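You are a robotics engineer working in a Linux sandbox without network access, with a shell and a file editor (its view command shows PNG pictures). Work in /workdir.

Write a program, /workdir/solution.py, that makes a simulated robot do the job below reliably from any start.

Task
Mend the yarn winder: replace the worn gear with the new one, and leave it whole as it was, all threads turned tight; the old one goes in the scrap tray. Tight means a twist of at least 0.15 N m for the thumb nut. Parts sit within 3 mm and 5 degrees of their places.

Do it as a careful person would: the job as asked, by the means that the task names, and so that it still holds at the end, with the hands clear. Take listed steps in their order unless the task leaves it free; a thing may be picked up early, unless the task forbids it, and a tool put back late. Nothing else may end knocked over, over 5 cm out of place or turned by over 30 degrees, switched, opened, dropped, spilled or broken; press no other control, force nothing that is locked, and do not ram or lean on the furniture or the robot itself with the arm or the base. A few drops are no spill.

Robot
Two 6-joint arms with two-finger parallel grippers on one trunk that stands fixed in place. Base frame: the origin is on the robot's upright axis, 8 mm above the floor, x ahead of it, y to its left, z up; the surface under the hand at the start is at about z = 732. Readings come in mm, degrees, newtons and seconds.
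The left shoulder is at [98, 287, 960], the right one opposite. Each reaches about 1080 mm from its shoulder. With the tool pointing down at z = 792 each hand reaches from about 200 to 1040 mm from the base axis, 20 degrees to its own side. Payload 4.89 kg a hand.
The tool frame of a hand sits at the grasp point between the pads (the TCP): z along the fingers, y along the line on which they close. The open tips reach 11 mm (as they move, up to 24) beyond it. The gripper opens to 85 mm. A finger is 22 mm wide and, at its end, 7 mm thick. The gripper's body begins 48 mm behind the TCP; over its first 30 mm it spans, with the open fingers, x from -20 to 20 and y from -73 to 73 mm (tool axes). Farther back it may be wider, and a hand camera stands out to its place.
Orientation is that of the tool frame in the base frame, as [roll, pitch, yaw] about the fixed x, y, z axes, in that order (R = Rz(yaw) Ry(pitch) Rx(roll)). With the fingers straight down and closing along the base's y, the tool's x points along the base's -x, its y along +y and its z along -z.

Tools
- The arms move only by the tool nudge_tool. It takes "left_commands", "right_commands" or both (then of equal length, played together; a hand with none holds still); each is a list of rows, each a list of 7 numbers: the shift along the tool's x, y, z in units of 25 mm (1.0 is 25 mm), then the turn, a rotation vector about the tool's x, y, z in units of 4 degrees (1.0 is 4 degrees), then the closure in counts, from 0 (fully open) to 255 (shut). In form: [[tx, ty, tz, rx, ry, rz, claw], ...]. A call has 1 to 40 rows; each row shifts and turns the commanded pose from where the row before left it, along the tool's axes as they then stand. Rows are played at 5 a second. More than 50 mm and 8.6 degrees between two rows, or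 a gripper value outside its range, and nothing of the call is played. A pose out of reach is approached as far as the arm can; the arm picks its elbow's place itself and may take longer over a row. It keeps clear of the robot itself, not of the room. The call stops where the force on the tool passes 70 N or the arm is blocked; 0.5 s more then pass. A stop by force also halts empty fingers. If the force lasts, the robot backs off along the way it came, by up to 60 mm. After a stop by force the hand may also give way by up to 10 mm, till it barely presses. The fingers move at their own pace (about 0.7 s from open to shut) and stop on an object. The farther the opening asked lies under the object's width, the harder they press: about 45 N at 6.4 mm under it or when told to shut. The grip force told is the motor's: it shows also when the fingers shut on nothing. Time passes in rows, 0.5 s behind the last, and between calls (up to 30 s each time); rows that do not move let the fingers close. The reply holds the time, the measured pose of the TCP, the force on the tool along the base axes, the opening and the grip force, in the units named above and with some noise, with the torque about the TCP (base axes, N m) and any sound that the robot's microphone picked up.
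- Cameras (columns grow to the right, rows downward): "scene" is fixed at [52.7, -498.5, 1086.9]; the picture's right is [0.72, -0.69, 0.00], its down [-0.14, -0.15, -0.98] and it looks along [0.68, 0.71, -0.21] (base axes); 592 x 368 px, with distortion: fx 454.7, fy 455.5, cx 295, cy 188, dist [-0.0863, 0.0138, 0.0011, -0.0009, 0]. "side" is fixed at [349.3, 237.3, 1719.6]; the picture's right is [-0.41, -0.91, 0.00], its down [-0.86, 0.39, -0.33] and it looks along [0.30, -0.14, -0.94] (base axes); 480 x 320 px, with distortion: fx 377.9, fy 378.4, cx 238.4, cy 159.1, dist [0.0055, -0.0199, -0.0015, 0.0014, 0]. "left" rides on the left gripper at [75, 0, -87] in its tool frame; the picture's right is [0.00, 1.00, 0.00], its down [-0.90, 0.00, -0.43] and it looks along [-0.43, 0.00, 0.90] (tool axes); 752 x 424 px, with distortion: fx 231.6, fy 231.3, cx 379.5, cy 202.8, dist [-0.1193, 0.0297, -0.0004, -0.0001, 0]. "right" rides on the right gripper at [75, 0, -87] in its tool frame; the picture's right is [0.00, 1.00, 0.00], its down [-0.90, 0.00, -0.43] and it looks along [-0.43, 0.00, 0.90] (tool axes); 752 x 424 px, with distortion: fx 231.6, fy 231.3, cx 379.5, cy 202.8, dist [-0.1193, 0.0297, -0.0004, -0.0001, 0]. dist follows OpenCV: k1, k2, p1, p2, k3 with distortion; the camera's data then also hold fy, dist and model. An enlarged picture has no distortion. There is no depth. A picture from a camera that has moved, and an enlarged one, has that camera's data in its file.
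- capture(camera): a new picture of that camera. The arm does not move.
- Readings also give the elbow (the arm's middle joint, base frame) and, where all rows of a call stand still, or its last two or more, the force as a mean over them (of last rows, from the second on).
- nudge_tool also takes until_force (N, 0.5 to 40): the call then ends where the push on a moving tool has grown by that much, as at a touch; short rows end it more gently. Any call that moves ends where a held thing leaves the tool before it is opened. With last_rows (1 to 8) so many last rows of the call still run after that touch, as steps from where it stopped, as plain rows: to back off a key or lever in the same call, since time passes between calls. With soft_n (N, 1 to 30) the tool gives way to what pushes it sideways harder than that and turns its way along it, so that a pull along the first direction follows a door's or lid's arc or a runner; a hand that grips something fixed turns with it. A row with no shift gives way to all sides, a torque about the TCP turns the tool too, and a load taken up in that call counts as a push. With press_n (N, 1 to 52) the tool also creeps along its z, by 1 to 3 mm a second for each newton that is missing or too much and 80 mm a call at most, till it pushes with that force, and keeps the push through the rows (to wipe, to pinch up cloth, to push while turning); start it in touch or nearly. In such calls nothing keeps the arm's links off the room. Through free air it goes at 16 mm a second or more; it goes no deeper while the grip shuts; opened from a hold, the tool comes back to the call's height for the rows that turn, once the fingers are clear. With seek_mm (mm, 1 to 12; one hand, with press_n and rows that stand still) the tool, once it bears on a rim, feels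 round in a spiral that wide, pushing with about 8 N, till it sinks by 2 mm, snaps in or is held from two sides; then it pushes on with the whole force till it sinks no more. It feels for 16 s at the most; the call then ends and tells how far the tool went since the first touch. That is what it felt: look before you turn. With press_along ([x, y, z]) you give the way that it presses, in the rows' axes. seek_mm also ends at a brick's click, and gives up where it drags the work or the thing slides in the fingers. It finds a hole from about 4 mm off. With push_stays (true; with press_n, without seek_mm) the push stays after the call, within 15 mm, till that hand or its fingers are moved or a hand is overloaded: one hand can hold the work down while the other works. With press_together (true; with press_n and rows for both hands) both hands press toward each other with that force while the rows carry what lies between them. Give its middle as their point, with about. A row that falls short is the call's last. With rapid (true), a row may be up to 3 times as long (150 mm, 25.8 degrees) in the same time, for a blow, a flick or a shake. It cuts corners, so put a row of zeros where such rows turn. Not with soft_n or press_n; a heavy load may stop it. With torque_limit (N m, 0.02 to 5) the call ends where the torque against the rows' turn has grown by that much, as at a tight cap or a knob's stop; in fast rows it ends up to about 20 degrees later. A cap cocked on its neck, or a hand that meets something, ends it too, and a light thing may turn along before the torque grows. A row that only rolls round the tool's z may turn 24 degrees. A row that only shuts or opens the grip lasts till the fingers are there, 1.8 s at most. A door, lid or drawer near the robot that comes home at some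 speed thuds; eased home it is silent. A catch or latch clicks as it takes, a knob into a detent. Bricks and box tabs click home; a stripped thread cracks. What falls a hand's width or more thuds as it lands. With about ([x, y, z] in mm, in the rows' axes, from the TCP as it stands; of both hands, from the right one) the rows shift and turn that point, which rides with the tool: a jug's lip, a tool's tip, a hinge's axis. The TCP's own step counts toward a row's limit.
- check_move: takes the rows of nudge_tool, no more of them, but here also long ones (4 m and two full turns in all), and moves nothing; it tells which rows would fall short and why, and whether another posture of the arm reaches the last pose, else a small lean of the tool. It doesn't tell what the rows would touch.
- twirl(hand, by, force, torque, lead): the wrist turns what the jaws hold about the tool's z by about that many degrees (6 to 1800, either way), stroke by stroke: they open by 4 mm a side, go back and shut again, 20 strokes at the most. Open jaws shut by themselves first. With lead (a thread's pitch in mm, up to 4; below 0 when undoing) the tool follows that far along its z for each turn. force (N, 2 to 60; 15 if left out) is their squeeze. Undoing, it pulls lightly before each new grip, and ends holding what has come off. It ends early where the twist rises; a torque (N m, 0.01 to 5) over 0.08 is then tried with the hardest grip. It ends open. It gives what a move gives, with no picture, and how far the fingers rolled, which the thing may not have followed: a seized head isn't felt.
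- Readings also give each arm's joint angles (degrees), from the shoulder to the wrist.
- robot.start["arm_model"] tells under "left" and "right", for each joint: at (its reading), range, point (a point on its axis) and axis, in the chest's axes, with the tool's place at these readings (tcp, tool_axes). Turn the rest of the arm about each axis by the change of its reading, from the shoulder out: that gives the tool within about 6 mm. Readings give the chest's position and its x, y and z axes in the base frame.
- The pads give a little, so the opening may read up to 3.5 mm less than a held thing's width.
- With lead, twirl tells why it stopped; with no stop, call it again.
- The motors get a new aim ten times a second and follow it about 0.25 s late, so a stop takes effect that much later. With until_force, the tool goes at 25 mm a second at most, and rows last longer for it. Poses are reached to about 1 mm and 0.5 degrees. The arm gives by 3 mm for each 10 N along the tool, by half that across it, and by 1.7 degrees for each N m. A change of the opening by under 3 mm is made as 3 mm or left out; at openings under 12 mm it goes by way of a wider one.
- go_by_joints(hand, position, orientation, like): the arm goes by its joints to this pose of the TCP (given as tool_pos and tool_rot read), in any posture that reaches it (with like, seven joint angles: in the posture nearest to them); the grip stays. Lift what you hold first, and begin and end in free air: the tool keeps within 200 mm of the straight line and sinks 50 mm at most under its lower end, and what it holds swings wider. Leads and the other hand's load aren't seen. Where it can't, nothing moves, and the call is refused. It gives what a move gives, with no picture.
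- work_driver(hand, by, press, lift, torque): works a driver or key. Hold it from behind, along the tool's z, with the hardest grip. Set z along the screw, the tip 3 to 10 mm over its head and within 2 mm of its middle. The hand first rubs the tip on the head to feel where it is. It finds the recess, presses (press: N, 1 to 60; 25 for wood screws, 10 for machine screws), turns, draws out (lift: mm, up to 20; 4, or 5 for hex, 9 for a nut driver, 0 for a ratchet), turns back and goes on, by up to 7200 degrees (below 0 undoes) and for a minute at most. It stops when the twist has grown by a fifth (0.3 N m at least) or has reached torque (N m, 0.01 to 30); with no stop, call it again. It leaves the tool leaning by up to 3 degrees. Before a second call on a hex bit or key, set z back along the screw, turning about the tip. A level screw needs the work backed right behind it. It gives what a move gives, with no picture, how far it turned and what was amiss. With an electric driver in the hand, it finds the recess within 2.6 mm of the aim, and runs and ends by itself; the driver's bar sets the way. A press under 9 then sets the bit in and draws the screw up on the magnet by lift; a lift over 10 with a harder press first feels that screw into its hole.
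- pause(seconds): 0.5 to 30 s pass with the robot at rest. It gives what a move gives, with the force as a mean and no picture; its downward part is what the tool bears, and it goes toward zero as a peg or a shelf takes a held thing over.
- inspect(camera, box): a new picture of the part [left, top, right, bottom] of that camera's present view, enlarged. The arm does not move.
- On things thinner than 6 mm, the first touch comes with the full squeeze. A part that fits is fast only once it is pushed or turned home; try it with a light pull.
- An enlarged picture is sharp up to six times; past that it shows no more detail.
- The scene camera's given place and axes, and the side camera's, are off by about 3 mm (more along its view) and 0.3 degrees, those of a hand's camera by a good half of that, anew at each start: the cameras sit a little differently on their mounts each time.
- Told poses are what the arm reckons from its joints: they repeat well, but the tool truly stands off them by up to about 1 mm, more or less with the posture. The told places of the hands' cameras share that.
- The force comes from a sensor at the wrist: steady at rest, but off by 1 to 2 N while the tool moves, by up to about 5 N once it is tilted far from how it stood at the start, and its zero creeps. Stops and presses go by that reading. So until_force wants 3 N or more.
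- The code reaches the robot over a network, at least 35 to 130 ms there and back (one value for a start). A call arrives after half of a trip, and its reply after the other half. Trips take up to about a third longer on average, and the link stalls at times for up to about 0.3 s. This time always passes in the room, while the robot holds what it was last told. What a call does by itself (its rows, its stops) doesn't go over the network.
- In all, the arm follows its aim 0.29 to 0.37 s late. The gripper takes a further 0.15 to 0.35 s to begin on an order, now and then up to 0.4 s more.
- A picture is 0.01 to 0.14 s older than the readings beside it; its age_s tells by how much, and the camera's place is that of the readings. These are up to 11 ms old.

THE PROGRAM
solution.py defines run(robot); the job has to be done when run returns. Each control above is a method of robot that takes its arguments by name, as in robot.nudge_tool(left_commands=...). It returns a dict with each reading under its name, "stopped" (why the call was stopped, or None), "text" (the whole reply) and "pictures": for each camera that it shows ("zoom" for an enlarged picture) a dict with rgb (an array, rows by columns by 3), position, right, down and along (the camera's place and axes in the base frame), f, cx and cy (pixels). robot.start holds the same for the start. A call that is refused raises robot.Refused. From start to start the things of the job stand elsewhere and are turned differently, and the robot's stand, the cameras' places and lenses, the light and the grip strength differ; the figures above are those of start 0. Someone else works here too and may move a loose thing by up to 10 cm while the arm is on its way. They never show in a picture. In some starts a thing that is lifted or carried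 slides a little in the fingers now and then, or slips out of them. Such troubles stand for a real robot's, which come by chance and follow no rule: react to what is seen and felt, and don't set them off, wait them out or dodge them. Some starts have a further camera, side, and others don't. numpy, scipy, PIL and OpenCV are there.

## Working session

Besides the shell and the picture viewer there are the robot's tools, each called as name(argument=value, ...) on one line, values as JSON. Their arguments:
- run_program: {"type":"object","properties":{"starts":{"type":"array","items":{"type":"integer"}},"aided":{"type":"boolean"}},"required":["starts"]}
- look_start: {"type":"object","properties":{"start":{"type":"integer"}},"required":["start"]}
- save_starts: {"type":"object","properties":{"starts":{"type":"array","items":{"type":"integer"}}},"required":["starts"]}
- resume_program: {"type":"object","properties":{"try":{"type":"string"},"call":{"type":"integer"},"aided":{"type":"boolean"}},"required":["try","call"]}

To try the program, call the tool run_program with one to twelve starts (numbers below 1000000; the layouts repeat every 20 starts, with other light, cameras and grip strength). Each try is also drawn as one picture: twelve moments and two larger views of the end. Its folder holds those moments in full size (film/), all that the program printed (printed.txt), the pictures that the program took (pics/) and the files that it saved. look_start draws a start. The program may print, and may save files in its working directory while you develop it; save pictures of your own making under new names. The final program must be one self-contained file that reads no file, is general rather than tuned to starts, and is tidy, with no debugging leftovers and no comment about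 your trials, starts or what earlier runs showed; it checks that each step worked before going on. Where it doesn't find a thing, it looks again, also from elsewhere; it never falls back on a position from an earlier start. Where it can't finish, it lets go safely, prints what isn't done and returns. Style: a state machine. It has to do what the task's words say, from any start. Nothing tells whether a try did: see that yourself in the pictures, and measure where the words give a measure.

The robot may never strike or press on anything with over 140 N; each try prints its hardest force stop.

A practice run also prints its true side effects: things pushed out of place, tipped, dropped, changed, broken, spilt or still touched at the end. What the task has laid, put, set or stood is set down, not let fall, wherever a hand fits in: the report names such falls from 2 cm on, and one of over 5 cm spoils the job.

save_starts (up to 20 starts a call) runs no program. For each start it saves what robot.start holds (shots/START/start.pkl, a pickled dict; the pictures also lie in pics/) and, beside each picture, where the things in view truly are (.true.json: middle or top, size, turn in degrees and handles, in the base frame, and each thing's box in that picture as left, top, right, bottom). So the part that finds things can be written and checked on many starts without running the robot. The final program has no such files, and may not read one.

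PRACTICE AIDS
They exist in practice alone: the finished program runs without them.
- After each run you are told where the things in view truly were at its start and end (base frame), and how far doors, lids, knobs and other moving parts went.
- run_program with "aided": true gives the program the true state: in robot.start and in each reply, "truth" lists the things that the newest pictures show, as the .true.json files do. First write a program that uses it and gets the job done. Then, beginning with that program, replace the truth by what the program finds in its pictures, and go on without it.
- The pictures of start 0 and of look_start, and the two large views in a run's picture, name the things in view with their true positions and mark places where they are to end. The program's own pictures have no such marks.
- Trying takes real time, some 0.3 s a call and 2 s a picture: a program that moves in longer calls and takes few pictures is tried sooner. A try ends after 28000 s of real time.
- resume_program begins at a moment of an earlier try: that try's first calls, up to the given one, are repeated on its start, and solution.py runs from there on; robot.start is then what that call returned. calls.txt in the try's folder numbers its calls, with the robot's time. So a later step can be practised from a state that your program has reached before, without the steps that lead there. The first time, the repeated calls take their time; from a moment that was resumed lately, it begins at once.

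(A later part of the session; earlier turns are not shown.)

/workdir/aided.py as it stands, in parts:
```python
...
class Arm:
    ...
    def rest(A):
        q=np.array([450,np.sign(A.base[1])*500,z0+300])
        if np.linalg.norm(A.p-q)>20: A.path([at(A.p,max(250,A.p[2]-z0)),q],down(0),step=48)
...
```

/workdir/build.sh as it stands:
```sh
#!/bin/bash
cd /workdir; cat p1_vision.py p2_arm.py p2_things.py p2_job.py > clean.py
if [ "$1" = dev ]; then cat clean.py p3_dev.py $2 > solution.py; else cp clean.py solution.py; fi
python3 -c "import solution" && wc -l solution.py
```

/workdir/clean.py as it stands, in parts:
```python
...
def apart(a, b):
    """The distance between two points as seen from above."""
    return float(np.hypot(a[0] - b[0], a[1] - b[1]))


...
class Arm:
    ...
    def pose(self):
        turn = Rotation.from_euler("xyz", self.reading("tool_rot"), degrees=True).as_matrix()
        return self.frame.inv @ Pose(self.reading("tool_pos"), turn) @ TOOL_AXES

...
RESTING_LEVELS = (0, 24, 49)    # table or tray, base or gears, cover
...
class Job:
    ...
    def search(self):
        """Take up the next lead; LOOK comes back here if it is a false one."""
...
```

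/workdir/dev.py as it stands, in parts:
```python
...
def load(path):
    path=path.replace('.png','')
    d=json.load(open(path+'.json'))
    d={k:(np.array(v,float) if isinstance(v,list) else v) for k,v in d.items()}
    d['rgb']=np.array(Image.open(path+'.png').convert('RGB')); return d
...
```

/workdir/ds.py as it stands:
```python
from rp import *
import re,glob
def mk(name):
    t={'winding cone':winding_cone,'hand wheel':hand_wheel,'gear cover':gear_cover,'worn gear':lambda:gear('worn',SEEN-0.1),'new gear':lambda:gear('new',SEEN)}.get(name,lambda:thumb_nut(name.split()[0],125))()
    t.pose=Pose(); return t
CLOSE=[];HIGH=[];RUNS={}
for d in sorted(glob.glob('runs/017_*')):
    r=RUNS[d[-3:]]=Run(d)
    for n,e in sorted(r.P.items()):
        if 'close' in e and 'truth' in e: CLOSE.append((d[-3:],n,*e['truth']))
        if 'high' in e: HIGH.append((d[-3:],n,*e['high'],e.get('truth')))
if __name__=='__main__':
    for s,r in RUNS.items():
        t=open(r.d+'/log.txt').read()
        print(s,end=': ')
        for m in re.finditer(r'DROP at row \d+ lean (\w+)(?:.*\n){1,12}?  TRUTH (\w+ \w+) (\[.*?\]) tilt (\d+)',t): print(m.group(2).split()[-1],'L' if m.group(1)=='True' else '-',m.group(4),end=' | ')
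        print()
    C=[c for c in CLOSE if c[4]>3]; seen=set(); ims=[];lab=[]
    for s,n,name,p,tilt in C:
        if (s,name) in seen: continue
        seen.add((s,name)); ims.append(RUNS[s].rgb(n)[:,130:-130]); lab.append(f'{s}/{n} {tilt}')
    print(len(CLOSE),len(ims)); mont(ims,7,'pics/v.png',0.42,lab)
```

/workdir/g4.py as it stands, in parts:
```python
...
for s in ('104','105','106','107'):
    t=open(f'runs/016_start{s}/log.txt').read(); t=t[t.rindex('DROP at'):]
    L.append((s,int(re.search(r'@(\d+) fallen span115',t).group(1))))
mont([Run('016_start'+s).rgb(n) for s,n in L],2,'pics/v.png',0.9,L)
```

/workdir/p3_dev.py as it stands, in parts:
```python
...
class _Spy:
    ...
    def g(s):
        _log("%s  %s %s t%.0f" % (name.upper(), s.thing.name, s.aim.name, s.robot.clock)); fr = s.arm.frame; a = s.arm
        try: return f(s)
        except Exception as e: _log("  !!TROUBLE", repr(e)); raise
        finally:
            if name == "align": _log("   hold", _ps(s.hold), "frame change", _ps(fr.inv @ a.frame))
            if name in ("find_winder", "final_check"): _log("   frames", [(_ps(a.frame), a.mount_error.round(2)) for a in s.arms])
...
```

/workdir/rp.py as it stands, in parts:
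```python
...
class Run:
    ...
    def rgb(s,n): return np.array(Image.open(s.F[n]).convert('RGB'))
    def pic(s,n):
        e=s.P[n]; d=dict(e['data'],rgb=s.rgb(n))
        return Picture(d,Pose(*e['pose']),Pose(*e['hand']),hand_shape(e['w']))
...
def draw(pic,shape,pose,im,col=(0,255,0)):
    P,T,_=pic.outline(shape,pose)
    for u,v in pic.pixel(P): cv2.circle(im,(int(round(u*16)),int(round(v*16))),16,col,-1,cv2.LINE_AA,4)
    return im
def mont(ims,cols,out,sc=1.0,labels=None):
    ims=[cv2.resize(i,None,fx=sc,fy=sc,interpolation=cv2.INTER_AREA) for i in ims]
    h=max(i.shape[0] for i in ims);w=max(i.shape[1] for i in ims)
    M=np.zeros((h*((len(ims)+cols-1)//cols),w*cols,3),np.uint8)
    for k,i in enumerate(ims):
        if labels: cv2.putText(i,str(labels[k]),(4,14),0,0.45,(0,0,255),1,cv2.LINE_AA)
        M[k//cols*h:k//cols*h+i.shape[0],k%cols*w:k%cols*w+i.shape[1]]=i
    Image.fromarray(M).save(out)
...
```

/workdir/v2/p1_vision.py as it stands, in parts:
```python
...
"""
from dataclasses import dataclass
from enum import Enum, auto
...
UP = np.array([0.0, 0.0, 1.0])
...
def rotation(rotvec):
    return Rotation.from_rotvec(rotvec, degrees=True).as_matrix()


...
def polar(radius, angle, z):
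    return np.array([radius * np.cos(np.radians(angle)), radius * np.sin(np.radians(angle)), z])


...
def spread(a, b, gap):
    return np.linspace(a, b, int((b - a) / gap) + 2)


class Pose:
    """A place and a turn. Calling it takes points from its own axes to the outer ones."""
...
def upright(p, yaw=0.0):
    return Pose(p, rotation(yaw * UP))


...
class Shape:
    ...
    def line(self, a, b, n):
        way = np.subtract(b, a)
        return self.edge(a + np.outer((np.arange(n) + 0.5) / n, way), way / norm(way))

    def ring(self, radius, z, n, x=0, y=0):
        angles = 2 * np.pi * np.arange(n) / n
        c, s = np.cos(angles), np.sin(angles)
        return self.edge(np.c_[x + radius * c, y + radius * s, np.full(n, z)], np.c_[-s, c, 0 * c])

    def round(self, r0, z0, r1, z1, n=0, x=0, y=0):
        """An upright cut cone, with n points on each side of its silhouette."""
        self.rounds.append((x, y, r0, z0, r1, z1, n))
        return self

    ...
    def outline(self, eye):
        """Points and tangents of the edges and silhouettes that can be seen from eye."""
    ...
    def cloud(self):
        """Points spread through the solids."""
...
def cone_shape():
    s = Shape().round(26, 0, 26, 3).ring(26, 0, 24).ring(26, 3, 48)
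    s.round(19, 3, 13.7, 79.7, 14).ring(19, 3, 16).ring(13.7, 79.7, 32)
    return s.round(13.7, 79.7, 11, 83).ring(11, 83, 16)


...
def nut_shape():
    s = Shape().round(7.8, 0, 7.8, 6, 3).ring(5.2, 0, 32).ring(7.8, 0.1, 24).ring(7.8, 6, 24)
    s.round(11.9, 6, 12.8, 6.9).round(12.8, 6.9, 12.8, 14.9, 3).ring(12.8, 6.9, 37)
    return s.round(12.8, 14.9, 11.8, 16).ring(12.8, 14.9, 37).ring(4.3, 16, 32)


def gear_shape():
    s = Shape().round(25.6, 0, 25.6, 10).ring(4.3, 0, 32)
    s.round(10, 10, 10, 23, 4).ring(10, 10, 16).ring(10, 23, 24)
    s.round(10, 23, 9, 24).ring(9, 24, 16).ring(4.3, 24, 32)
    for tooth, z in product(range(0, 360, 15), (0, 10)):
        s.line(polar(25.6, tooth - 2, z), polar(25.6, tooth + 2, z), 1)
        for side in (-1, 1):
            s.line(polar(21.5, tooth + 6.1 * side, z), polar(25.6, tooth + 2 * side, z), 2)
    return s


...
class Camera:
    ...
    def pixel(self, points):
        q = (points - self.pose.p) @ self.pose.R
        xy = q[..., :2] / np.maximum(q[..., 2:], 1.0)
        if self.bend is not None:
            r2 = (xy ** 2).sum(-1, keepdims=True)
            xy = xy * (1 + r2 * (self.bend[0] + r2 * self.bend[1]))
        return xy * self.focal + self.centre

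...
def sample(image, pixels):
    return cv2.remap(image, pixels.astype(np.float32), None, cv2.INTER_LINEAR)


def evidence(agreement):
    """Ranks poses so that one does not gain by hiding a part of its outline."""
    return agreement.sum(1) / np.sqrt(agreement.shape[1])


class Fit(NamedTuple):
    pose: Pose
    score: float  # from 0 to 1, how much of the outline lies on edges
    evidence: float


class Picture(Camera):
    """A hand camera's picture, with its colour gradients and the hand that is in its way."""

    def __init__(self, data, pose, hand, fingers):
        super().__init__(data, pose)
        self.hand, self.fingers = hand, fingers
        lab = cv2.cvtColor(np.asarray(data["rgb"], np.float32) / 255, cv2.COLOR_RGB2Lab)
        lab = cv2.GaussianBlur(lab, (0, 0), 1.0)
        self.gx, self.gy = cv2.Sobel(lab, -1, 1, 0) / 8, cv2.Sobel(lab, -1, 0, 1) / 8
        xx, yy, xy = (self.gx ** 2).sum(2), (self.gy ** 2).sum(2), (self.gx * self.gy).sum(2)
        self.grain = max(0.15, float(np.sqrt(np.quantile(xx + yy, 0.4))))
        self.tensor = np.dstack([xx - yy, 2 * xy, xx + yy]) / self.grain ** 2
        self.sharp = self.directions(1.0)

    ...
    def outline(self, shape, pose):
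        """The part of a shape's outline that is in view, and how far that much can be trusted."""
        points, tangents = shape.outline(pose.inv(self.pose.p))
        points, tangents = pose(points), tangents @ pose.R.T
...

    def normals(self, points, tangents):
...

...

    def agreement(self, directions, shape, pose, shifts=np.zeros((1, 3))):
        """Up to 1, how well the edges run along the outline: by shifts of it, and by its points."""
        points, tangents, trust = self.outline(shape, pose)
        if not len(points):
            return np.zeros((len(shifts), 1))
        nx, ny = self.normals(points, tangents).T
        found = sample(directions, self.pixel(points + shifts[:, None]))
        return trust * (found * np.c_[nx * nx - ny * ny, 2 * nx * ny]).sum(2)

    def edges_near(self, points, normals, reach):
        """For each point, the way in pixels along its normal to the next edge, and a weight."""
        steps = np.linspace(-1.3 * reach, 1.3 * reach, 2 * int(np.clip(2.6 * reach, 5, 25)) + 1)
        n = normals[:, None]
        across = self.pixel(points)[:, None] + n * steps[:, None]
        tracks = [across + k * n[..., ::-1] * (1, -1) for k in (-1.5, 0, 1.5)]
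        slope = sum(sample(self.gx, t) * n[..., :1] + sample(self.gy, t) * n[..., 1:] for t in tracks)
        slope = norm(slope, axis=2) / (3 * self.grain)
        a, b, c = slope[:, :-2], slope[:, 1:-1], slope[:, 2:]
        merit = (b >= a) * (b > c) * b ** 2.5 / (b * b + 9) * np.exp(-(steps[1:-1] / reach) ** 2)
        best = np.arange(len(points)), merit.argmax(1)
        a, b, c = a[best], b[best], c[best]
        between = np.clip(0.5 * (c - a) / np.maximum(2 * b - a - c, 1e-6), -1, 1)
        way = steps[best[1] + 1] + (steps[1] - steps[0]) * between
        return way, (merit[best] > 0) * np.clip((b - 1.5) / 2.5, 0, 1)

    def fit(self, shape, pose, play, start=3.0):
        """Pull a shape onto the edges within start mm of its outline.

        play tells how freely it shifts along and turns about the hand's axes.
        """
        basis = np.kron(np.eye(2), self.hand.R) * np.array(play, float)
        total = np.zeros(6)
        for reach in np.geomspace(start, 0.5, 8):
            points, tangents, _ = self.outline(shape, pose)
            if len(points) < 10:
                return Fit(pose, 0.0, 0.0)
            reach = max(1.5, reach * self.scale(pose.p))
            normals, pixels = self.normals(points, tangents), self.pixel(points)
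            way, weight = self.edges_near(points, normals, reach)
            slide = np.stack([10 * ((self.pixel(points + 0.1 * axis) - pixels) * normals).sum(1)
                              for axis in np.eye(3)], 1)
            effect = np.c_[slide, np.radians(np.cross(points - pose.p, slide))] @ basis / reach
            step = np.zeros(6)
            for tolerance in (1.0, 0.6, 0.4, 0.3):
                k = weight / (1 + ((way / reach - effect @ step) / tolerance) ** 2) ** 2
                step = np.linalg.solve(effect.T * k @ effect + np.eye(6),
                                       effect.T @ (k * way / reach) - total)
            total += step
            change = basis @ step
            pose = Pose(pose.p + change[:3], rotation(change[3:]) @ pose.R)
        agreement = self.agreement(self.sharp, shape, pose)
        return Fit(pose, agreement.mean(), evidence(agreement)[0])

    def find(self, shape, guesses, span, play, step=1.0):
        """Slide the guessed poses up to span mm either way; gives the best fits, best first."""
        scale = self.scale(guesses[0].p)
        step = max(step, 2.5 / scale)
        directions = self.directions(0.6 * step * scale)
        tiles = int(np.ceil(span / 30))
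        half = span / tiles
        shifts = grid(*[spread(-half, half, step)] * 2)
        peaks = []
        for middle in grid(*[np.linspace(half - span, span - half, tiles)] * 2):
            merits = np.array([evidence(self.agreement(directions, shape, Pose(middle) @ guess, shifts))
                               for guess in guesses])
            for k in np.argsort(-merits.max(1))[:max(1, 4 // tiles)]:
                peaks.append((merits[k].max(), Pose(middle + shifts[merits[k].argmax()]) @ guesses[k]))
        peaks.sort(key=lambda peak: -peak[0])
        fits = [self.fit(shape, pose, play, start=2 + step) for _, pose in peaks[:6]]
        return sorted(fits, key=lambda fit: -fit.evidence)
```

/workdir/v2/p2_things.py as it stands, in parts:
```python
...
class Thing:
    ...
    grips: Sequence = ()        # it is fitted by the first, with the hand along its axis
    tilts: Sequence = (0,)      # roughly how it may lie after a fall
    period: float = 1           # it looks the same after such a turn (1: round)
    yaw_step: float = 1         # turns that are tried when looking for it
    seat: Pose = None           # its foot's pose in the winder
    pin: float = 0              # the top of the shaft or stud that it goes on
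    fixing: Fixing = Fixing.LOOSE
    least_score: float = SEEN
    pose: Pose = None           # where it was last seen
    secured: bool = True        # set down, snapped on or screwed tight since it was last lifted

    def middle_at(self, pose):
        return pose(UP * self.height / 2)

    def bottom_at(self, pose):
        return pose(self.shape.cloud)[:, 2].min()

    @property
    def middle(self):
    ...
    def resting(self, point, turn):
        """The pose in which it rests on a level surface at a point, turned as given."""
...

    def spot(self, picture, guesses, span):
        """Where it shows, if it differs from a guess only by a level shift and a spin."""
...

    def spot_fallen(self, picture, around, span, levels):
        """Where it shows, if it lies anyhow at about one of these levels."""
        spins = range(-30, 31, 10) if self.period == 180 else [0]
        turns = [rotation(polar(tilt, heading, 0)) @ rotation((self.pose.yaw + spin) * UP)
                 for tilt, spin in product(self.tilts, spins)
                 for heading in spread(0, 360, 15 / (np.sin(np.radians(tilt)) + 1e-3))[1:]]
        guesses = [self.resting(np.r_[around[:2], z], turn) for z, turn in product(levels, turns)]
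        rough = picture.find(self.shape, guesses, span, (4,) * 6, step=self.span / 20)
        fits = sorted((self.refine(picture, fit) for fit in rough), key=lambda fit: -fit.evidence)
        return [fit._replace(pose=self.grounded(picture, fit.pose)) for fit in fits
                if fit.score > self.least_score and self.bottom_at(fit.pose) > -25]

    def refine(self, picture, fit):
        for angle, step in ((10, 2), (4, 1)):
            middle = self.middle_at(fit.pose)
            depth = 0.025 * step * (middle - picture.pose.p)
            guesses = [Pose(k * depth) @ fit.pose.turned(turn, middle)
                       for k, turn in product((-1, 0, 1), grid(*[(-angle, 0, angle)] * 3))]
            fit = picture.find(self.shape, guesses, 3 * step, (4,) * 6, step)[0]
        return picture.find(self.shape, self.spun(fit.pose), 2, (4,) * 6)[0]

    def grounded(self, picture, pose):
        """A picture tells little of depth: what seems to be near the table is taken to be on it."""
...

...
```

View /workdir/pics/v.png

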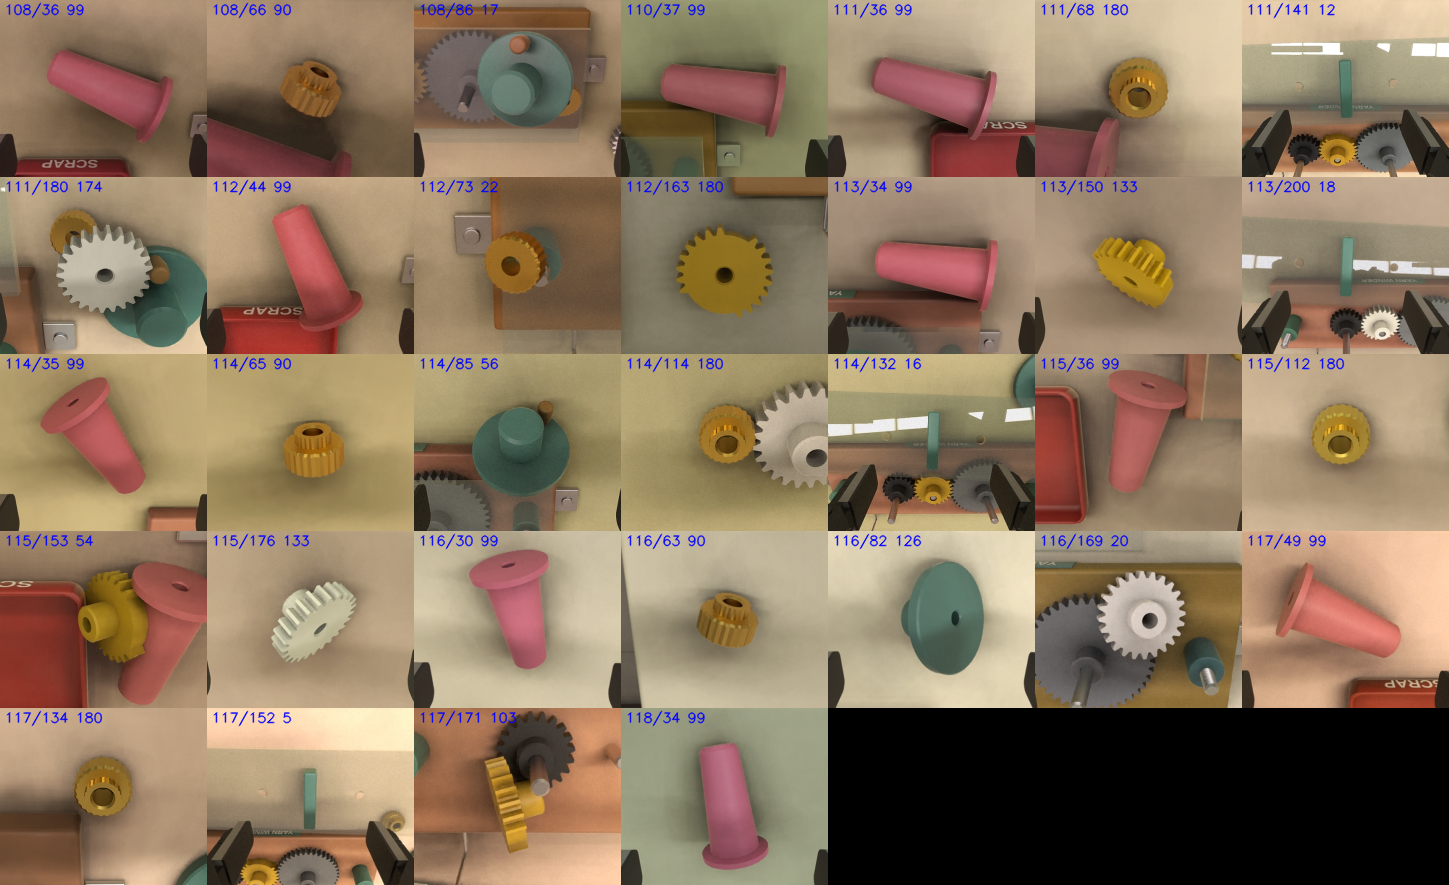

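```bash
cd /workdir && python3 - <<'E'
s=open('p1_vision.py').read()
s=s.replace('''def evidence(agreement):
    """Ranks poses so that one does not gain by hiding a part of its outline."""
    return agreement.sum(1) / np.sqrt(agreement.shape[1])


class Fit(NamedTuple):
    pose: Pose
    score: float  # from 0 to 1, how much of the outline lies on edges
    evidence: float
''','''class Fit(NamedTuple):
    pose: Pose
    score: float     # up to 1, how much of the outline lies on edges
    evidence: float  # ranks poses, so that none gains by hiding a part of its outline
''')
s=s.replace('''        lab = cv2.cvtColor(np.asarray(data["rgb"], np.float32) / 255, cv2.COLOR_RGB2Lab)
        lab = cv2.GaussianBlur(lab, (0, 0), 1.0)
''','''        rgb = cv2.GaussianBlur(np.asarray(data["rgb"], np.float32) / 255, (0, 0), 1.0)
        self.tints = rgb / (rgb.sum(2, keepdims=True) + 0.01)
        lab = cv2.cvtColor(rgb, cv2.COLOR_RGB2Lab)
''')
a=s.index("    def agreement("); b=s.index("    def edges_near")
s=s[:a]+'''    def tint(self, shape, pose):
        return np.median(sample(self.tints, self.pixel(pose(shape.cloud[None, ::7])))[0], axis=0)

    def only(self, tint):
        """A copy that keeps only the edges on and around what has about this tint."""
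        alike = (norm(self.tints - tint, axis=2) < 0.085).astype(np.uint8)
        alike = cv2.dilate(cv2.erode(alike, np.ones((3, 3))), np.ones((13, 13)))[..., None]
        other = copy(self)
        other.tensor, other.sharp = self.tensor * alike, self.sharp * alike
        return other

    def agreement(self, directions, shape, pose, shifts=np.zeros((1, 3))):
        """Score and evidence for each shift of a pose. No one direction may outweigh the rest."""
        points, tangents, trust = self.outline(shape, pose)
        if not len(points):
            return np.zeros((2, len(shifts)))
        nx, ny = self.normals(points, tangents).T
        wanted = np.c_[nx * nx - ny * ny, 2 * nx * ny]
        weights = 1 / np.maximum(1, 5 * (wanted @ wanted.T > 0.9).mean(1))
        found = sample(directions, self.pixel(points + shifts[:, None]))
        total = trust * (found * wanted).sum(2) @ weights
        return np.array([total / weights.sum(), total / np.sqrt(weights.sum())])

'''+s[b:]
s=s.replace('''        agreement = self.agreement(self.sharp, shape, pose)
        return Fit(pose, agreement.mean(), evidence(agreement)[0])
''','''        return Fit(pose, *self.agreement(self.sharp, shape, pose)[:, 0])
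''')
s=s.replace('''            merits = np.array([evidence(self.agreement(directions, shape, Pose(middle) @ guess, shifts))
''','''            merits = np.array([self.agreement(directions, shape, Pose(middle) @ guess, shifts)[1]
''')
s=s.replace("from dataclasses import","from copy import copy\nfrom dataclasses import")
s=s.replace('''    return s.round(12.8, 14.9, 11.8, 16).ring(12.8, 14.9, 37)''','''    for ridge in range(0, 360, 11):
        s.line(polar(12.8, ridge, 8), polar(12.8, ridge, 14), 1)
    return s.round(12.8, 14.9, 11.8, 16).ring(12.8, 14.9, 37)''')
s=s.replace('''    for tooth, z in product(range(0, 360, 15), (0, 10)):
''','''    for tooth, z in product(range(0, 360, 15), (0, 10)):
        s.line(polar(25.6, tooth - 2 + 0.4 * z, 0), polar(25.6, tooth - 2 + 0.4 * z, 10), 1)
''')
s=s.replace(".ring(26, 0, 24).ring(26, 3, 48)",".ring(26, 0, 24).ring(26, 3, 48).ring(4.3, 0, 24)")
open('p1_vision.py','w').write(s)
E
./build.sh dev >/dev/null
cat > g5.py <<'E'
# upright regression + tints: all LOOK pictures of runs 015
from ds import *
import collections
S=collections.defaultdict(list)
for d in sorted(glob.glob('runs/015_*'))+sorted(glob.glob('runs/013_*'))[:6]:
    if d.endswith('013_start16'): continue
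    r=Run(d); t=open(d+'/log.txt').read(); ref={}
    for m in re.finditer(r'\n(LOOK|GRASP|ALIGN)  (.*?) [A-Z]+ t\d+\n(?:     #.*\n)*     @(\d+) find.*?score ([\d.]+)',t):
        st,name,n,sc=m.group(1),m.group(2),int(m.group(3)),float(m.group(4))
        if sc<0.42: continue
        th=mk(name); pic=r.pic(n); p=r.found(n,0)
        s_,e=pic.agreement(pic.sharp,th.shape,p)[:,0]; ti=pic.tint(th.shape,p)
        ref.setdefault(name,ti); key=name.split()[-1] if 'nut' in name else name
        S[key,st].append((sc,s_,norm(ti-ref[name])))
for k,v in sorted(S.items()):
    v=np.array(v); print(k,len(v),'old',np.quantile(v[:,0],[0,.5,1]).round(2),'new',np.quantile(v[:,1],[0,.5,1]).round(2),'tint',np.quantile(v[:,2],[.5,.9,1]).round(3))
E
python3 g5.py
```

```text
('gear cover', 'ALIGN') 18 old [0.6  0.76 0.84] new [0.53 0.73 0.79] tint [0.012 0.015 0.058]
('gear cover', 'GRASP') 19 old [0.53 0.79 0.87] new [0.47 0.76 0.83] tint [0.006 0.016 0.053]
('gear cover', 'LOOK') 37 old [0.5  0.79 0.87] new [0.45 0.78 0.84] tint [0.006 0.016 0.056]
('hand wheel', 'ALIGN') 18 old [0.68 0.84 0.89] new [0.67 0.83 0.89] tint [0.017 0.026 0.046]
('hand wheel', 'GRASP') 18 old [0.69 0.83 0.91] new [0.69 0.82 0.9 ] tint [0.014 0.022 0.045]
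('hand wheel', 'LOOK') 36 old [0.62 0.82 0.9 ] new [0.62 0.81 0.9 ] tint [0.001 0.006 0.058]
('new gear', 'ALIGN') 9 old [0.62 0.76 0.82] new [0.64 0.78 0.84] tint [0.003 0.011 0.027]
('new gear', 'GRASP') 9 old [0.64 0.81 0.84] new [0.64 0.79 0.83] tint [0.003 0.009 0.027]
('new gear', 'LOOK') 18 old [0.8  0.89 0.93] new [0.01 0.86 0.89] tint [0.    0.006 0.032]
('nut', 'ALIGN') 36 old [0.6  0.69 0.73] new [0.54 0.66 0.73] tint [0.005 0.013 0.052]
('nut', 'GRASP') 54 old [0.71 0.77 0.81] new [0.68 0.75 0.8 ] tint [0.003 0.012 0.053]
('nut', 'LOOK') 90 old [0.53 0.81 0.85] new [0.52 0.79 0.83] tint [0.003 0.008 0.056]
('winding cone', 'ALIGN') 18 old [0.68 0.8  0.85] new [0.69 0.8  0.84] tint [0.004 0.008 0.008]
('winding cone', 'GRASP') 18 old [0.77 0.84 0.87] new [0.76 0.83 0.86] tint [0.005 0.007 0.008]
('winding cone', 'LOOK') 36 old [0.77 0.86 0.92] new [0.76 0.85 0.9 ] tint [0.003 0.007 0.011]
('worn gear', 'ALIGN') 9 old [0.51 0.57 0.61] new [0.5  0.55 0.59] tint [0.009 0.016 0.021]
('worn gear', 'GRASP') 9 old [0.51 0.57 0.6 ] new [0.49 0.54 0.56] tint [0.006 0.011 0.012]
('worn gear', 'LOOK') 18 old [0.61 0.64 0.7 ] new [0.57 0.61 0.66] tint [0.003 0.015 0.021]
```

```bash
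cd /workdir && python3 - <<'E'
s=open('p2_things.py').read()
s=s.replace('''    pose: Pose = None           # where it was last seen
''','''    pose: Pose = None           # where it was last seen
    tint: np.ndarray = None     # how it looked then, unless it is clear
''')
open('p2_things.py','w').write(s)
E
./build.sh dev >/dev/null
cat >> ds.py <<'E'
def reftint(r,name,before):
    t=open(r.d+'/log.txt').read(); out=None
    for m in re.finditer(r'\nLOOK  (.*?) [A-Z]+ t\d+\n(?:     #.*\n)*     @(\d+) find.*?score ([\d.]+)',t):
        n=int(m.group(2))
        if m.group(1)==name and n<before and out is None and float(m.group(3))>.5: out=r.pic(n).tint(mk(name).shape,r.found(n,0))
    return None if 'cover' in name else out
E
cat > g6.py <<'E'
from ds import *
import time,sys
from multiprocessing import Pool
cv2.setNumThreads(1)
def one(c):
    s,n,name,p,tilt=c; r=RUNS[s]; th=mk(name); pic=r.pic(n); ti=reftint(r,name,n)
    if ti is not None and len(sys.argv)<2: pic=pic.only(ti)
    rng=np.random.default_rng(n); at=p+np.r_[rng.uniform(-8,8,2),0]
    z=max(0,p[2]-th.height/2) if tilt<30 else max(0,p[2]-20)
    th.least_score=0.2
    fits=th.spot_fallen(pic,at,20,np.unique(np.maximum(z+np.array([-12,0,12]),0)))
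    ok=[f for f in fits if abs(f.pose.tilt-tilt)<7 and apart(th.middle_at(f.pose),p)<7]
    bad=[f for f in fits if abs(f.pose.tilt-tilt)>15 or apart(th.middle_at(f.pose),p)>12]
    good=bool(ok) and ok[0] is fits[0]
    d=lambda f:'t%3.0f s%.2f e%4.1f d%s'%(f.pose.tilt,f.score,f.evidence,(th.middle_at(f.pose)-p).round().astype(int))
    return good,name.split()[-1],tilt,'%s %s/%d %s %d: %s | %s'%('ok ' if good else 'BAD',s,n,name,tilt,d(fits[0]) if fits else '-', (d(bad[0]) if bad else '') if good else (d(ok[0]) if ok else 'none')),fits[0].score if fits else 0
with Pool(2) as P: R=P.map(one,[c for c in CLOSE if c[4]>3])
for x in sorted(R,key=lambda x:x[1:3]): print(x[3])
print(sum(x[0] for x in R),len(R))
E
export OMP_NUM_THREADS=1 OPENBLAS_NUM_THREADS=1; time python3 g6.py
```

```text
ok  108/36 winding cone 99: t 99 s0.68 e 6.4 d[ 1  0 -1] | 
ok  108/38 winding cone 99: t100 s0.78 e 8.2 d[ 1 -1  0] | 
ok  110/37 winding cone 99: t104 s0.75 e 6.3 d[ 1 -2  3] | 
ok  110/39 winding cone 99: t100 s0.85 e 9.1 d[-1  0  1] | 
ok  111/36 winding cone 99: t 99 s0.74 e 6.8 d[ 1 -1  0] | 
ok  111/38 winding cone 99: t 99 s0.77 e 7.4 d[ 1 -1  0] | t 83 s0.38 e 3.9 d[10 -2 11]
ok  112/44 winding cone 99: t 99 s0.58 e 5.5 d[2 0 0] | 
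ok  112/46 winding cone 99: t101 s0.71 e 5.8 d[ 1 -1  1] | 
ok  113/34 winding cone 99: t105 s0.73 e 6.2 d[ 2 -1  4] | 
ok  113/36 winding cone 99: t100 s0.86 e 9.1 d[0 0 1] | 
ok  114/35 winding cone 99: t100 s0.86 e 9.2 d[0 0 0] | 
ok  114/37 winding cone 99: t 99 s0.78 e 7.1 d[ 0  1 -1] | 
ok  115/36 winding cone 99: t100 s0.80 e 8.5 d[1 0 0] | t 84 s0.20 e 2.1 d[  2 -11  10]
ok  115/38 winding cone 99: t 99 s0.81 e 6.7 d[1 0 0] | t 25 s0.25 e 2.8 d[  7 -21  29]
ok  116/30 winding cone 99: t100 s0.85 e 9.1 d[0 0 0] | 
ok  116/32 winding cone 99: t 99 s0.87 e 7.3 d[ 0  0 -1] | 
ok  117/49 winding cone 99: t100 s0.70 e 6.7 d[0 0 2] | 
ok  117/51 winding cone 99: t 99 s0.69 e 6.4 d[0 1 1] | t 76 s0.21 e 2.1 d[ 4 17 17]
ok  118/34 winding cone 99: t 99 s0.73 e 7.1 d[0 0 0] | 
ok  118/36 winding cone 99: t 99 s0.77 e 7.3 d[0 0 0] | 
ok  117/152 gear cover 5: t  5 s0.67 e 7.9 d[0 0 2] | 
ok  117/154 gear cover 5: t  6 s0.65 e 7.0 d[0 0 2] | 
ok  111/141 gear cover 12: t 12 s0.76 e 8.1 d[0 0 1] | 
ok  111/143 gear cover 12: t 12 s0.75 e 7.5 d[0 0 0] | 
ok  114/132 gear cover 16: t 16 s0.59 e 6.1 d[ 0 -1  0] | 
ok  114/134 gear cover 16: t 16 s0.58 e 5.8 d[ 1 -1  1] | t 11 s0.29 e 3.1 d[-13  -9  31]
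ok  113/200 gear cover 18: t 19 s0.73 e 7.2 d[0 0 0] | 
ok  113/202 gear cover 18: t 19 s0.73 e 7.1 d[-1  1 -1] | t 12 s0.35 e 3.8 d[11 -6 30]
ok  116/169 new gear 20: t 20 s0.83 e12.8 d[0 0 0] | 
ok  116/171 new gear 20: t 20 s0.77 e12.1 d[-1  0  0] | 
ok  115/153 worn gear 54: t 54 s0.51 e 7.6 d[ 0 -2  3] | 
ok  115/155 worn gear 54: t 56 s0.41 e 5.2 d[-1 -2  3] | 
ok  117/171 worn gear 103: t102 s0.57 e 6.2 d[0 1 1] | t 80 s0.46 e 4.6 d[12  3  3]
BAD 117/173 worn gear 103: t 25 s0.21 e 3.1 d[-5 -1 -1] | none
ok  113/150 worn gear 133: t133 s0.48 e 6.6 d[ 0 -1  2] | 
ok  113/152 worn gear 133: t133 s0.50 e 6.7 d[-1 -1  2] | 
ok  115/176 new gear 133: t133 s0.67 e 9.4 d[ 0 -1  2] | t 47 s0.41 e 5.8 d[-8  5 12]
ok  111/180 new gear 174: t174 s0.91 e12.3 d[0 1 0] | t156 s0.33 e 4.3 d[1 3 2]
ok  111/182 new gear 174: t174 s0.87 e11.8 d[0 1 0] | t 21 s0.35 e 5.3 d[-1  3  8]
ok  112/163 worn gear 180: t180 s0.67 e 9.0 d[0 1 1] | t 19 s0.42 e 5.9 d[ 0  0 18]
ok  112/165 worn gear 180: t180 s0.66 e 9.0 d[0 0 1] | t 14 s0.36 e 5.6 d[ 1 -1 12]
ok  112/73 right thumb nut 22: t 22 s0.74 e 7.5 d[1 0 0] | 
ok  112/75 right thumb nut 22: t 24 s0.70 e 7.3 d[-1  2 -6] | 
ok  108/66 right thumb nut 90: t 94 s0.50 e 5.9 d[-1  0  0] | t 36 s0.39 e 4.0 d[ 1  2 -2]
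ok  108/68 right thumb nut 90: t 94 s0.46 e 5.3 d[ 0 -1  0] | t166 s0.30 e 3.6 d[ 3  4 -3]
ok  114/65 right thumb nut 90: t 90 s0.55 e 6.5 d[ 0  0 -1] | t175 s0.40 e 4.8 d[ 0 -1  9]
ok  114/67 right thumb nut 90: t 87 s0.53 e 4.7 d[ 1 -1 -1] | t165 s0.27 e 3.3 d[ 0  3 -3]
ok  116/63 right thumb nut 90: t 90 s0.57 e 6.6 d[ 0  0 -1] | t175 s0.37 e 4.6 d[0 0 9]
ok  116/65 right thumb nut 90: t 93 s0.58 e 6.5 d[0 0 0] | t160 s0.32 e 3.8 d[ 4  4 -2]
ok  111/68 right thumb nut 180: t180 s0.66 e 7.9 d[0 0 0] | t 10 s0.67 e 6.7 d[ 0 -3  1]
BAD 111/70 right thumb nut 180: t  9 s0.68 e 6.7 d[ 2 -1  1] | none
ok  114/114 left thumb nut 180: t180 s0.56 e 6.8 d[0 0 0] | t 10 s0.52 e 5.3 d[ 0 -3  1]
ok  114/116 left thumb nut 180: t178 s0.56 e 6.8 d[1 0 0] | t  9 s0.53 e 5.3 d[-2 -1  1]
ok  115/112 left thumb nut 180: t180 s0.64 e 7.8 d[1 1 0] | t 13 s0.63 e 6.4 d[ 1 -3  2]
ok  115/114 left thumb nut 180: t179 s0.67 e 8.0 d[0 0 0] | t 13 s0.66 e 6.7 d[ 4 -2  2]
ok  117/134 left thumb nut 180: t180 s0.65 e 7.9 d[0 0 0] | t 11 s0.62 e 6.4 d[ 0 -4  1]
ok  117/136 left thumb nut 180: t179 s0.58 e 7.1 d[-1  0  0] | t  9 s0.66 e 6.6 d[ 2 -2  1]
ok  108/86 hand wheel 17: t 17 s0.75 e10.1 d[0 0 0] | 
ok  108/88 hand wheel 17: t 17 s0.63 e 8.4 d[1 0 0] | 
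ok  114/85 hand wheel 56: t 56 s0.59 e 7.6 d[0 0 0] | t  2 s0.37 e 5.0 d[ 0 14  8]
ok  114/87 hand wheel 56: t 56 s0.63 e 7.4 d[0 0 0] | t 36 s0.23 e 3.1 d[-6 15  2]
ok  116/82 hand wheel 126: t127 s0.88 e 8.9 d[ 0  1 -2] | 
ok  116/84 hand wheel 126: t126 s0.94 e 9.2 d[ 1  1 -1] | 
61 63
real	2m38.199s
user	4m47.062s
sys	0m0.267s
```

```bash
cd /workdir && python3 - <<'E'
s=open('p2_things.py').read()
a=s.index("    def spot_fallen("); b=s.index("    def refine(")
s=s[:a]+'''    def spot_fallen(self, picture, around, span, levels):
        """Where it shows, if it lies anyhow at about one of these levels."""
        picture = picture if self.tint is None else picture.only(self.tint)
        spins = range(-30, 31, 10) if self.period == 180 else [0]
        rough = []
        for tilt in self.tilts:
            headings = spread(0, 360, 15 / (np.sin(np.radians(tilt)) + 1e-3))[1:]
            turns = [rotation(polar(tilt, heading, 0)) @ rotation((self.pose.yaw + spin) * UP)
                     for heading, spin in product(headings, spins)]
            guesses = [self.resting(np.r_[around[:2], z], R) for z, R in product(levels, turns)]
            rough += picture.find(self.shape, guesses, span, (4,) * 6, step=self.span / 20)[:2]
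        fits = ranked(self.refine(picture, fit) for fit in ranked(rough)[:7])
        return [fit._replace(pose=self.grounded(picture, fit.pose)) for fit in fits
                if fit.score > self.least_score - 0.1 and self.bottom_at(fit.pose) > -25]

'''+s[b:]
open('p2_things.py','w').write(s)
s=open('p1_vision.py').read()
s=s.replace('''        fits = [self.fit(shape, pose, play, start=2 + step) for _, pose in peaks[:6]]
        return sorted(fits, key=lambda fit: -fit.evidence)''','''        return ranked(self.fit(shape, pose, play, start=2 + step) for _, pose in peaks[:6])''')
s=s.replace('''class Picture(Camera):''','''def ranked(fits):
    return sorted(fits, key=lambda fit: -fit.evidence)


class Picture(Camera):''')
open('p1_vision.py','w').write(s)
E
./build.sh dev >/dev/null
cat > g7.py <<'E'
from ds import *
import time,sys
from multiprocessing import Pool
cv2.setNumThreads(1)
H=[h for h in HIGH if h[5] is None or h[5][2]>3]
for s in range(100,108):
    r=RUNS[str(s)]=Run(f'016_start{s}'); t=open(r.d+'/log.txt').read(); t=t[t.rindex('DROP at'):]
    n=int(re.search(r'@(\d+) fallen span115',t).group(1)); m=re.search(r'TRUTH .*? \[(.*?)\] tilt (\d+)',t); f=r.P[n]['fallen']
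    H.append((str(s),n,f['name'],f['around'],f['yaw'],(0,np.array(m.group(1).split(),float),int(m.group(2)))))
def one(c):
    s,n,name,at,yaw,tr=c; r=RUNS[s]; th=mk(name); pic=r.pic(n); th.tint=reftint(r,name,n); th.pose=upright(at,yaw)
    at=at*(1,1,0); t0=time.process_time()
    fits=ranked(th.spot(pic,[Pose(at)],115)+th.spot_fallen(pic,at,115,RESTING_LEVELS))
    p,tilt=(tr[1],tr[2]) if tr else (np.zeros(3),-1)
    L=[]
    for f in fits:
        if all(apart(th.middle_at(f.pose),th.middle_at(g.pose))>15 for g in L): L.append(f)
    d=lambda f:'t%3.0f s%.2f e%4.1f d%.0f'%(f.pose.tilt,f.score,f.evidence,apart(th.middle_at(f.pose),p))
    inside=tr is not None and np.abs(p-at)[:2].max()<115
    good=(bool(L) and apart(th.middle_at(L[0].pose),p)<20) if inside else not L or apart(th.middle_at(L[0].pose),p)<20
    return '%s %s %s/%d %s %d cpu%.0f: %s'%('ok ' if good else 'BAD','in ' if inside else 'out',s,n,name.split()[-1],tilt,time.process_time()-t0,' | '.join(map(d,L[:3])))
with Pool(2) as P: print('\n'.join(P.map(one,H,1)))
E
export OMP_NUM_THREADS=1 OPENBLAS_NUM_THREADS=1; time timeout 1500 python3 g7.py
```

```text
Still running in the background as job /tmp/bash_jobs.1000/440f25798fe2 (pid 4651).
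```

```bash
cat /tmp/bash_jobs.1000/440f25798fe2/stdout
```

```text
ok  in  108/33 cone 99 cpu18: t100 s0.77 e 8.1 d1 | t 74 s0.45 e 3.9 d108
ok  in  108/63 nut 90 cpu37: t 93 s0.46 e 5.1 d1
ok  in  108/83 wheel 17 cpu29: t 17 s0.80 e10.8 d1
BAD out 110/34 cone 99 cpu18: t 75 s0.48 e 4.2 d387
ok  out 111/33 cone 99 cpu18: 
BAD out 111/65 nut 180 cpu34: t 23 s0.62 e 6.6 d28 | t  0 s0.56 e 5.5 d176
ok  in  111/138 cover 12 cpu35: t 12 s0.76 e 7.8 d0
ok  in  111/177 gear 174 cpu52: t169 s0.56 e 7.5 d3
ok  in  112/41 cone 99 cpu19: t103 s0.70 e 6.2 d1
ok  in  112/70 nut 22 cpu33: t 19 s0.81 e 8.5 d8
ok  in  112/160 gear 180 cpu51: t176 s0.36 e 4.9 d2
BAD out 113/31 cone 99 cpu18: t 82 s0.49 e 4.4 d228
BAD out 113/63 nut 90 cpu32: t  0 s0.63 e 6.2 d2515 | t  0 s0.53 e 5.3 d2504
ok  out 113/147 gear 133 cpu48: 
ok  in  113/197 cover 18 cpu34: t 17 s0.73 e 7.8 d1 | t  9 s0.42 e 4.6 d98
ok  out 114/32 cone 99 cpu18: t 99 s0.71 e 5.2 d1
BAD out 114/62 nut 90 cpu29: t  0 s0.59 e 5.9 d370 | t  0 s0.51 e 5.1 d328
ok  in  114/82 wheel 56 cpu26: t 56 s0.69 e 8.4 d0
ok  in  114/111 nut 180 cpu30: t  5 s0.72 e 7.3 d1 | t  0 s0.61 e 6.1 d39
ok  in  114/129 cover 16 cpu33: t 15 s0.62 e 6.5 d0
ok  out 115/33 cone 99 cpu17: t100 s0.81 e 8.8 d3 | t 19 s0.51 e 5.6 d18 | t 32 s0.41 e 4.2 d62
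ok  in  115/109 nut 180 cpu32: t  0 s0.85 e 8.6 d2 | t  0 s0.71 e 7.2 d124 | t  0 s0.68 e 6.8 d121
ok  in  115/150 gear 54 cpu47: t 54 s0.38 e 5.8 d2
ok  in  115/173 gear 133 cpu49: t134 s0.44 e 6.1 d1 | t 86 s0.43 e 4.4 d214 | t 86 s0.40 e 4.0 d185
BAD out 116/27 cone 99 cpu17: t 16 s0.40 e 4.4 d253
BAD out 116/60 nut 90 cpu32: t  0 s0.58 e 5.8 d566
ok  in  116/79 wheel 126 cpu29: t126 s0.86 e 9.2 d1 | t139 s0.59 e 5.8 d17
ok  in  116/166 gear 20 cpu49: t 19 s0.64 e 9.9 d0
BAD out 117/46 cone 99 cpu18: t 73 s0.49 e 4.2 d139
ok  in  117/131 nut 180 cpu32: t175 s0.77 e 9.8 d1 | t  0 s0.60 e 6.0 d91
ok  in  117/149 cover 5 cpu35: t  5 s0.71 e 7.8 d1
ok  in  117/168 gear 103 cpu48: t 96 s0.47 e 5.4 d6 | t 21 s0.32 e 4.9 d112
ok  in  118/31 cone 99 cpu17: t101 s0.74 e 7.4 d1
BAD out 118/60 nut -1 cpu32: t166 s0.71 e 9.1 d241 | t  0 s0.57 e 5.6 d121
BAD out 118/76 wheel -1 cpu28: t  2 s0.84 e10.9 d225 | t 44 s0.49 e 6.5 d232
BAD out 118/99 nut -1 cpu31: t  6 s0.84 e 8.7 d212
ok  out 118/114 cover -1 cpu33: t 11 s0.57 e 6.8 d1
ok  in  100/211 gear 0 cpu45: t  3 s0.55 e 8.6 d2
ok  out 101/171 gear 133 cpu45: t132 s0.52 e 6.9 d13
ok  in  102/198 nut 180 cpu30: t  0 s0.79 e 8.0 d2 | t  0 s0.54 e 5.4 d89
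ok  in  103/60 nut 90 cpu29: t 84 s0.45 e 4.2 d5
ok  in  104/91 nut 173 cpu30: t165 s0.71 e 8.7 d8
BAD out 105/73 nut 90 cpu31: t  0 s0.51 e 5.1 d382
ok  in  106/114 nut 144 cpu30: t169 s0.67 e 8.2 d3 | t  0 s0.60 e 6.0 d160
ok  in  107/62 nut 180 cpu29: t  7 s0.82 e 8.4 d1
```

```bash
cd /workdir && python3 - <<'E'
import pickle,numpy as np
out=[]
for s in range(20):
    d=pickle.load(open(f'shots/{s}/start.pkl','rb'))
    t=[]
    for c in('left','right'):
        a=np.asarray(d['pictures'][c]['rgb'],float)[60:260,250:500].reshape(-1,3); a=a/a.sum(1,keepdims=True).clip(1); t.append(np.median(a,0))
    out.append(np.linalg.norm(t[0]-t[1]))
print(np.sort(out).round(3))
E
grep -n "score 0\.[45]" -B3 runs/013_*/log.txt runs/015_*/log.txt | grep -A3 -E "(LOOK|GRASP|ALIGN)  gear cover" | cut -c1-170 | head -20
```

```text
[0.008 0.009 0.01  0.011 0.012 0.012 0.013 0.015 0.016 0.016 0.019 0.019
 0.021 0.021 0.029 0.029 0.033 0.053 0.055 0.072]
runs/013_start16/log.txt-239-LOOK  gear cover MOUNT t358
runs/013_start16/log.txt-240-     #157 l t362 n10 (0.1 -150.5 69.7|-0.0 0.1 -0.5) w45.5 F [-0.4, -0.3, 0.4] T 0.01  
runs/013_start16/log.txt:241:     @158 find pts248 g72 span20 cpu1.3 (-0.4 -150.1 -0.2|-0.0 0.0 -0.2) score 0.55 other 0.00
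runs/013_start16/log.txt-242-GRASP  gear cover MOUNT t362
runs/013_start16/log.txt-243-     #159 l t364 n2 (-0.5 -149.6 56.1|0.0 0.1 0.0) w23.4 F [-0.8, -0.6, 0.2] T 0.01  
runs/013_start16/log.txt-244-     #160 l t366 n5 (-0.3 -150.4 32.7|-0.3 -0.3 -0.5) w23.4 F [-0.4, -0.5, 0.2] T 0.02 {'until_force': 5} 
runs/013_start16/log.txt:245:     @161 find pts248 g72 span3 cpu0.4 (-0.4 -150.0 -0.0|0.0 -0.0 -0.2) score 0.52 other 0.00
--
runs/013_start16/log.txt-264-LOOK  gear cover MOUNT t384
runs/013_start16/log.txt-265-     #173 l t385 n2 (1.2 0.2 113.0|-0.4 0.1 -0.1) w46.5 F [0.1, -0.4, -0.6] T 0.0  
runs/013_start16/log.txt:266:     @174 find pts248 g72 span20 cpu1.1 (0.3 0.1 42.8|-0.0 -0.0 0.2) score 0.50 other 0.00
--
--
runs/015_start16/log.txt-244-LOOK  gear cover MOUNT t356
runs/015_start16/log.txt-245-     #162 l t360 n16 (-0.6 -149.2 67.9|0.1 -0.0 0.0) w45.5 F [-0.1, -0.6, -0.3] T 0.03  
runs/015_start16/log.txt:246:     @163 find pts248 g72 span20 cpu1.1 (-0.6 -149.1 -0.3|0.0 0.0 -0.1) score 0.50 other 0.00
runs/015_start16/log.txt-247-     @163 fallen span20 cpu5.3
--
runs/015_start16/log.txt-255-LOOK  gear cover MOUNT t400
runs/015_start16/log.txt-256-     #168 l t435 n20 (0.1 -149.5 78.3|-0.2 0.1 0.0) w46.5 F [-0.1, -0.6, 0.2] T 0.02  
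```

```bash
cd /workdir && sed -n 244,290p runs/015_start16/log.txt | grep -v "^     #" | cut -c1-150; python3 - <<'E'
from ds import *
r=Run('013_start16'); th=mk('gear cover'); ims=[]
for n in (158,174):
    pic=r.pic(n); print(pic.grain); ims+=[r.rgb(n),draw(pic,th.shape,r.found(n,0),r.rgb(n),(0,0,255))]
mont(ims,2,'pics/v.png',1)
E
```

```text
LOOK  gear cover MOUNT t356
     @163 find pts248 g72 span20 cpu1.1 (-0.6 -149.1 -0.3|0.0 0.0 -0.1) score 0.50 other 0.00
     @163 fallen span20 cpu5.3
SEARCH  gear cover MOUNT t360
     @165 find pts248 g72 span115 cpu12.4 (0.0 -147.9 0.1|0.0 0.0 -0.3) score 0.48 other 0.13
     @165 fallen span115 cpu23.6
     @167 find pts248 g72 span115 cpu10.2 (-0.0 -147.6 0.2|0.0 0.0 -0.3) score 0.49 other 0.21
     @167 fallen span115 cpu20.1 [-0 -149 19 tilt 6 s0.51 e7.8]
LOOK  gear cover MOUNT t400
     @169 find pts248 g72 span20 cpu1.1 (-0.5 -148.3 5.0|5.9 0.1 -0.2) score 0.40 other 0.00
     @169 fallen span20 cpu5.1 [-0 -149 14 tilt 0 s0.51 e7.2] [-0 -149 14 tilt 0 s0.51 e7.2] [-0 -149 14 tilt 0 s0.51 e7.2]
GRASP  gear cover MOUNT t435
     @172 find pts248 g72 span3 cpu0.3 (-0.8 -149.1 -0.1|-0.0 -0.0 -0.2) score 0.53 other 0.00
DRAW_OFF  gear cover MOUNT t447
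CARRY  gear cover MOUNT t448
ALIGN  gear cover MOUNT t451
     @177 find pts248 g45 span8 cpu0.3 (-0.1 0.7 86.0|-0.2 0.1 0.2) score 0.60 other 0.00
     @177 find pts248 g72 span2 cpu0.3 (-0.1 0.7 86.0|-0.2 0.1 0.2) score 0.60 other 0.00
   hold (0.2 0.3 -33.7|0.0 -0.0 0.3) frame change (0.3 0.0 -0.0|0.0 0.0 -0.0)
SLIP_ON  gear cover MOUNT t453
LET_GO  gear cover MOUNT t457
LOOK  gear cover MOUNT t459
     @182 find pts248 g72 span20 cpu0.9 (-0.6 0.3 43.0|0.0 0.0 -0.2) score 0.51 other 0.00
     @182 fallen span20 cpu5.0 [-1 0 57 tilt 0 s0.50 e7.1] [-1 0 57 tilt 0 s0.50 e7.1]
NEXT_STEP  gear cover MOUNT t460
LOOK  left thumb nut MOUNT t460
     @184 find pts186 g1 span20 cpu0.0 (-210.3 -27.5 1.1|0.0 0.0 -0.2) score 0.73 other 0.00
GRASP  left thumb nut MOUNT t471
     @187 find pts186 g1 span3 cpu0.0 (-210.5 -27.3 0.9|0.0 0.0 -0.2) score 0.71 other 0.00
0.5256728529930115
0.5732749104499817
```

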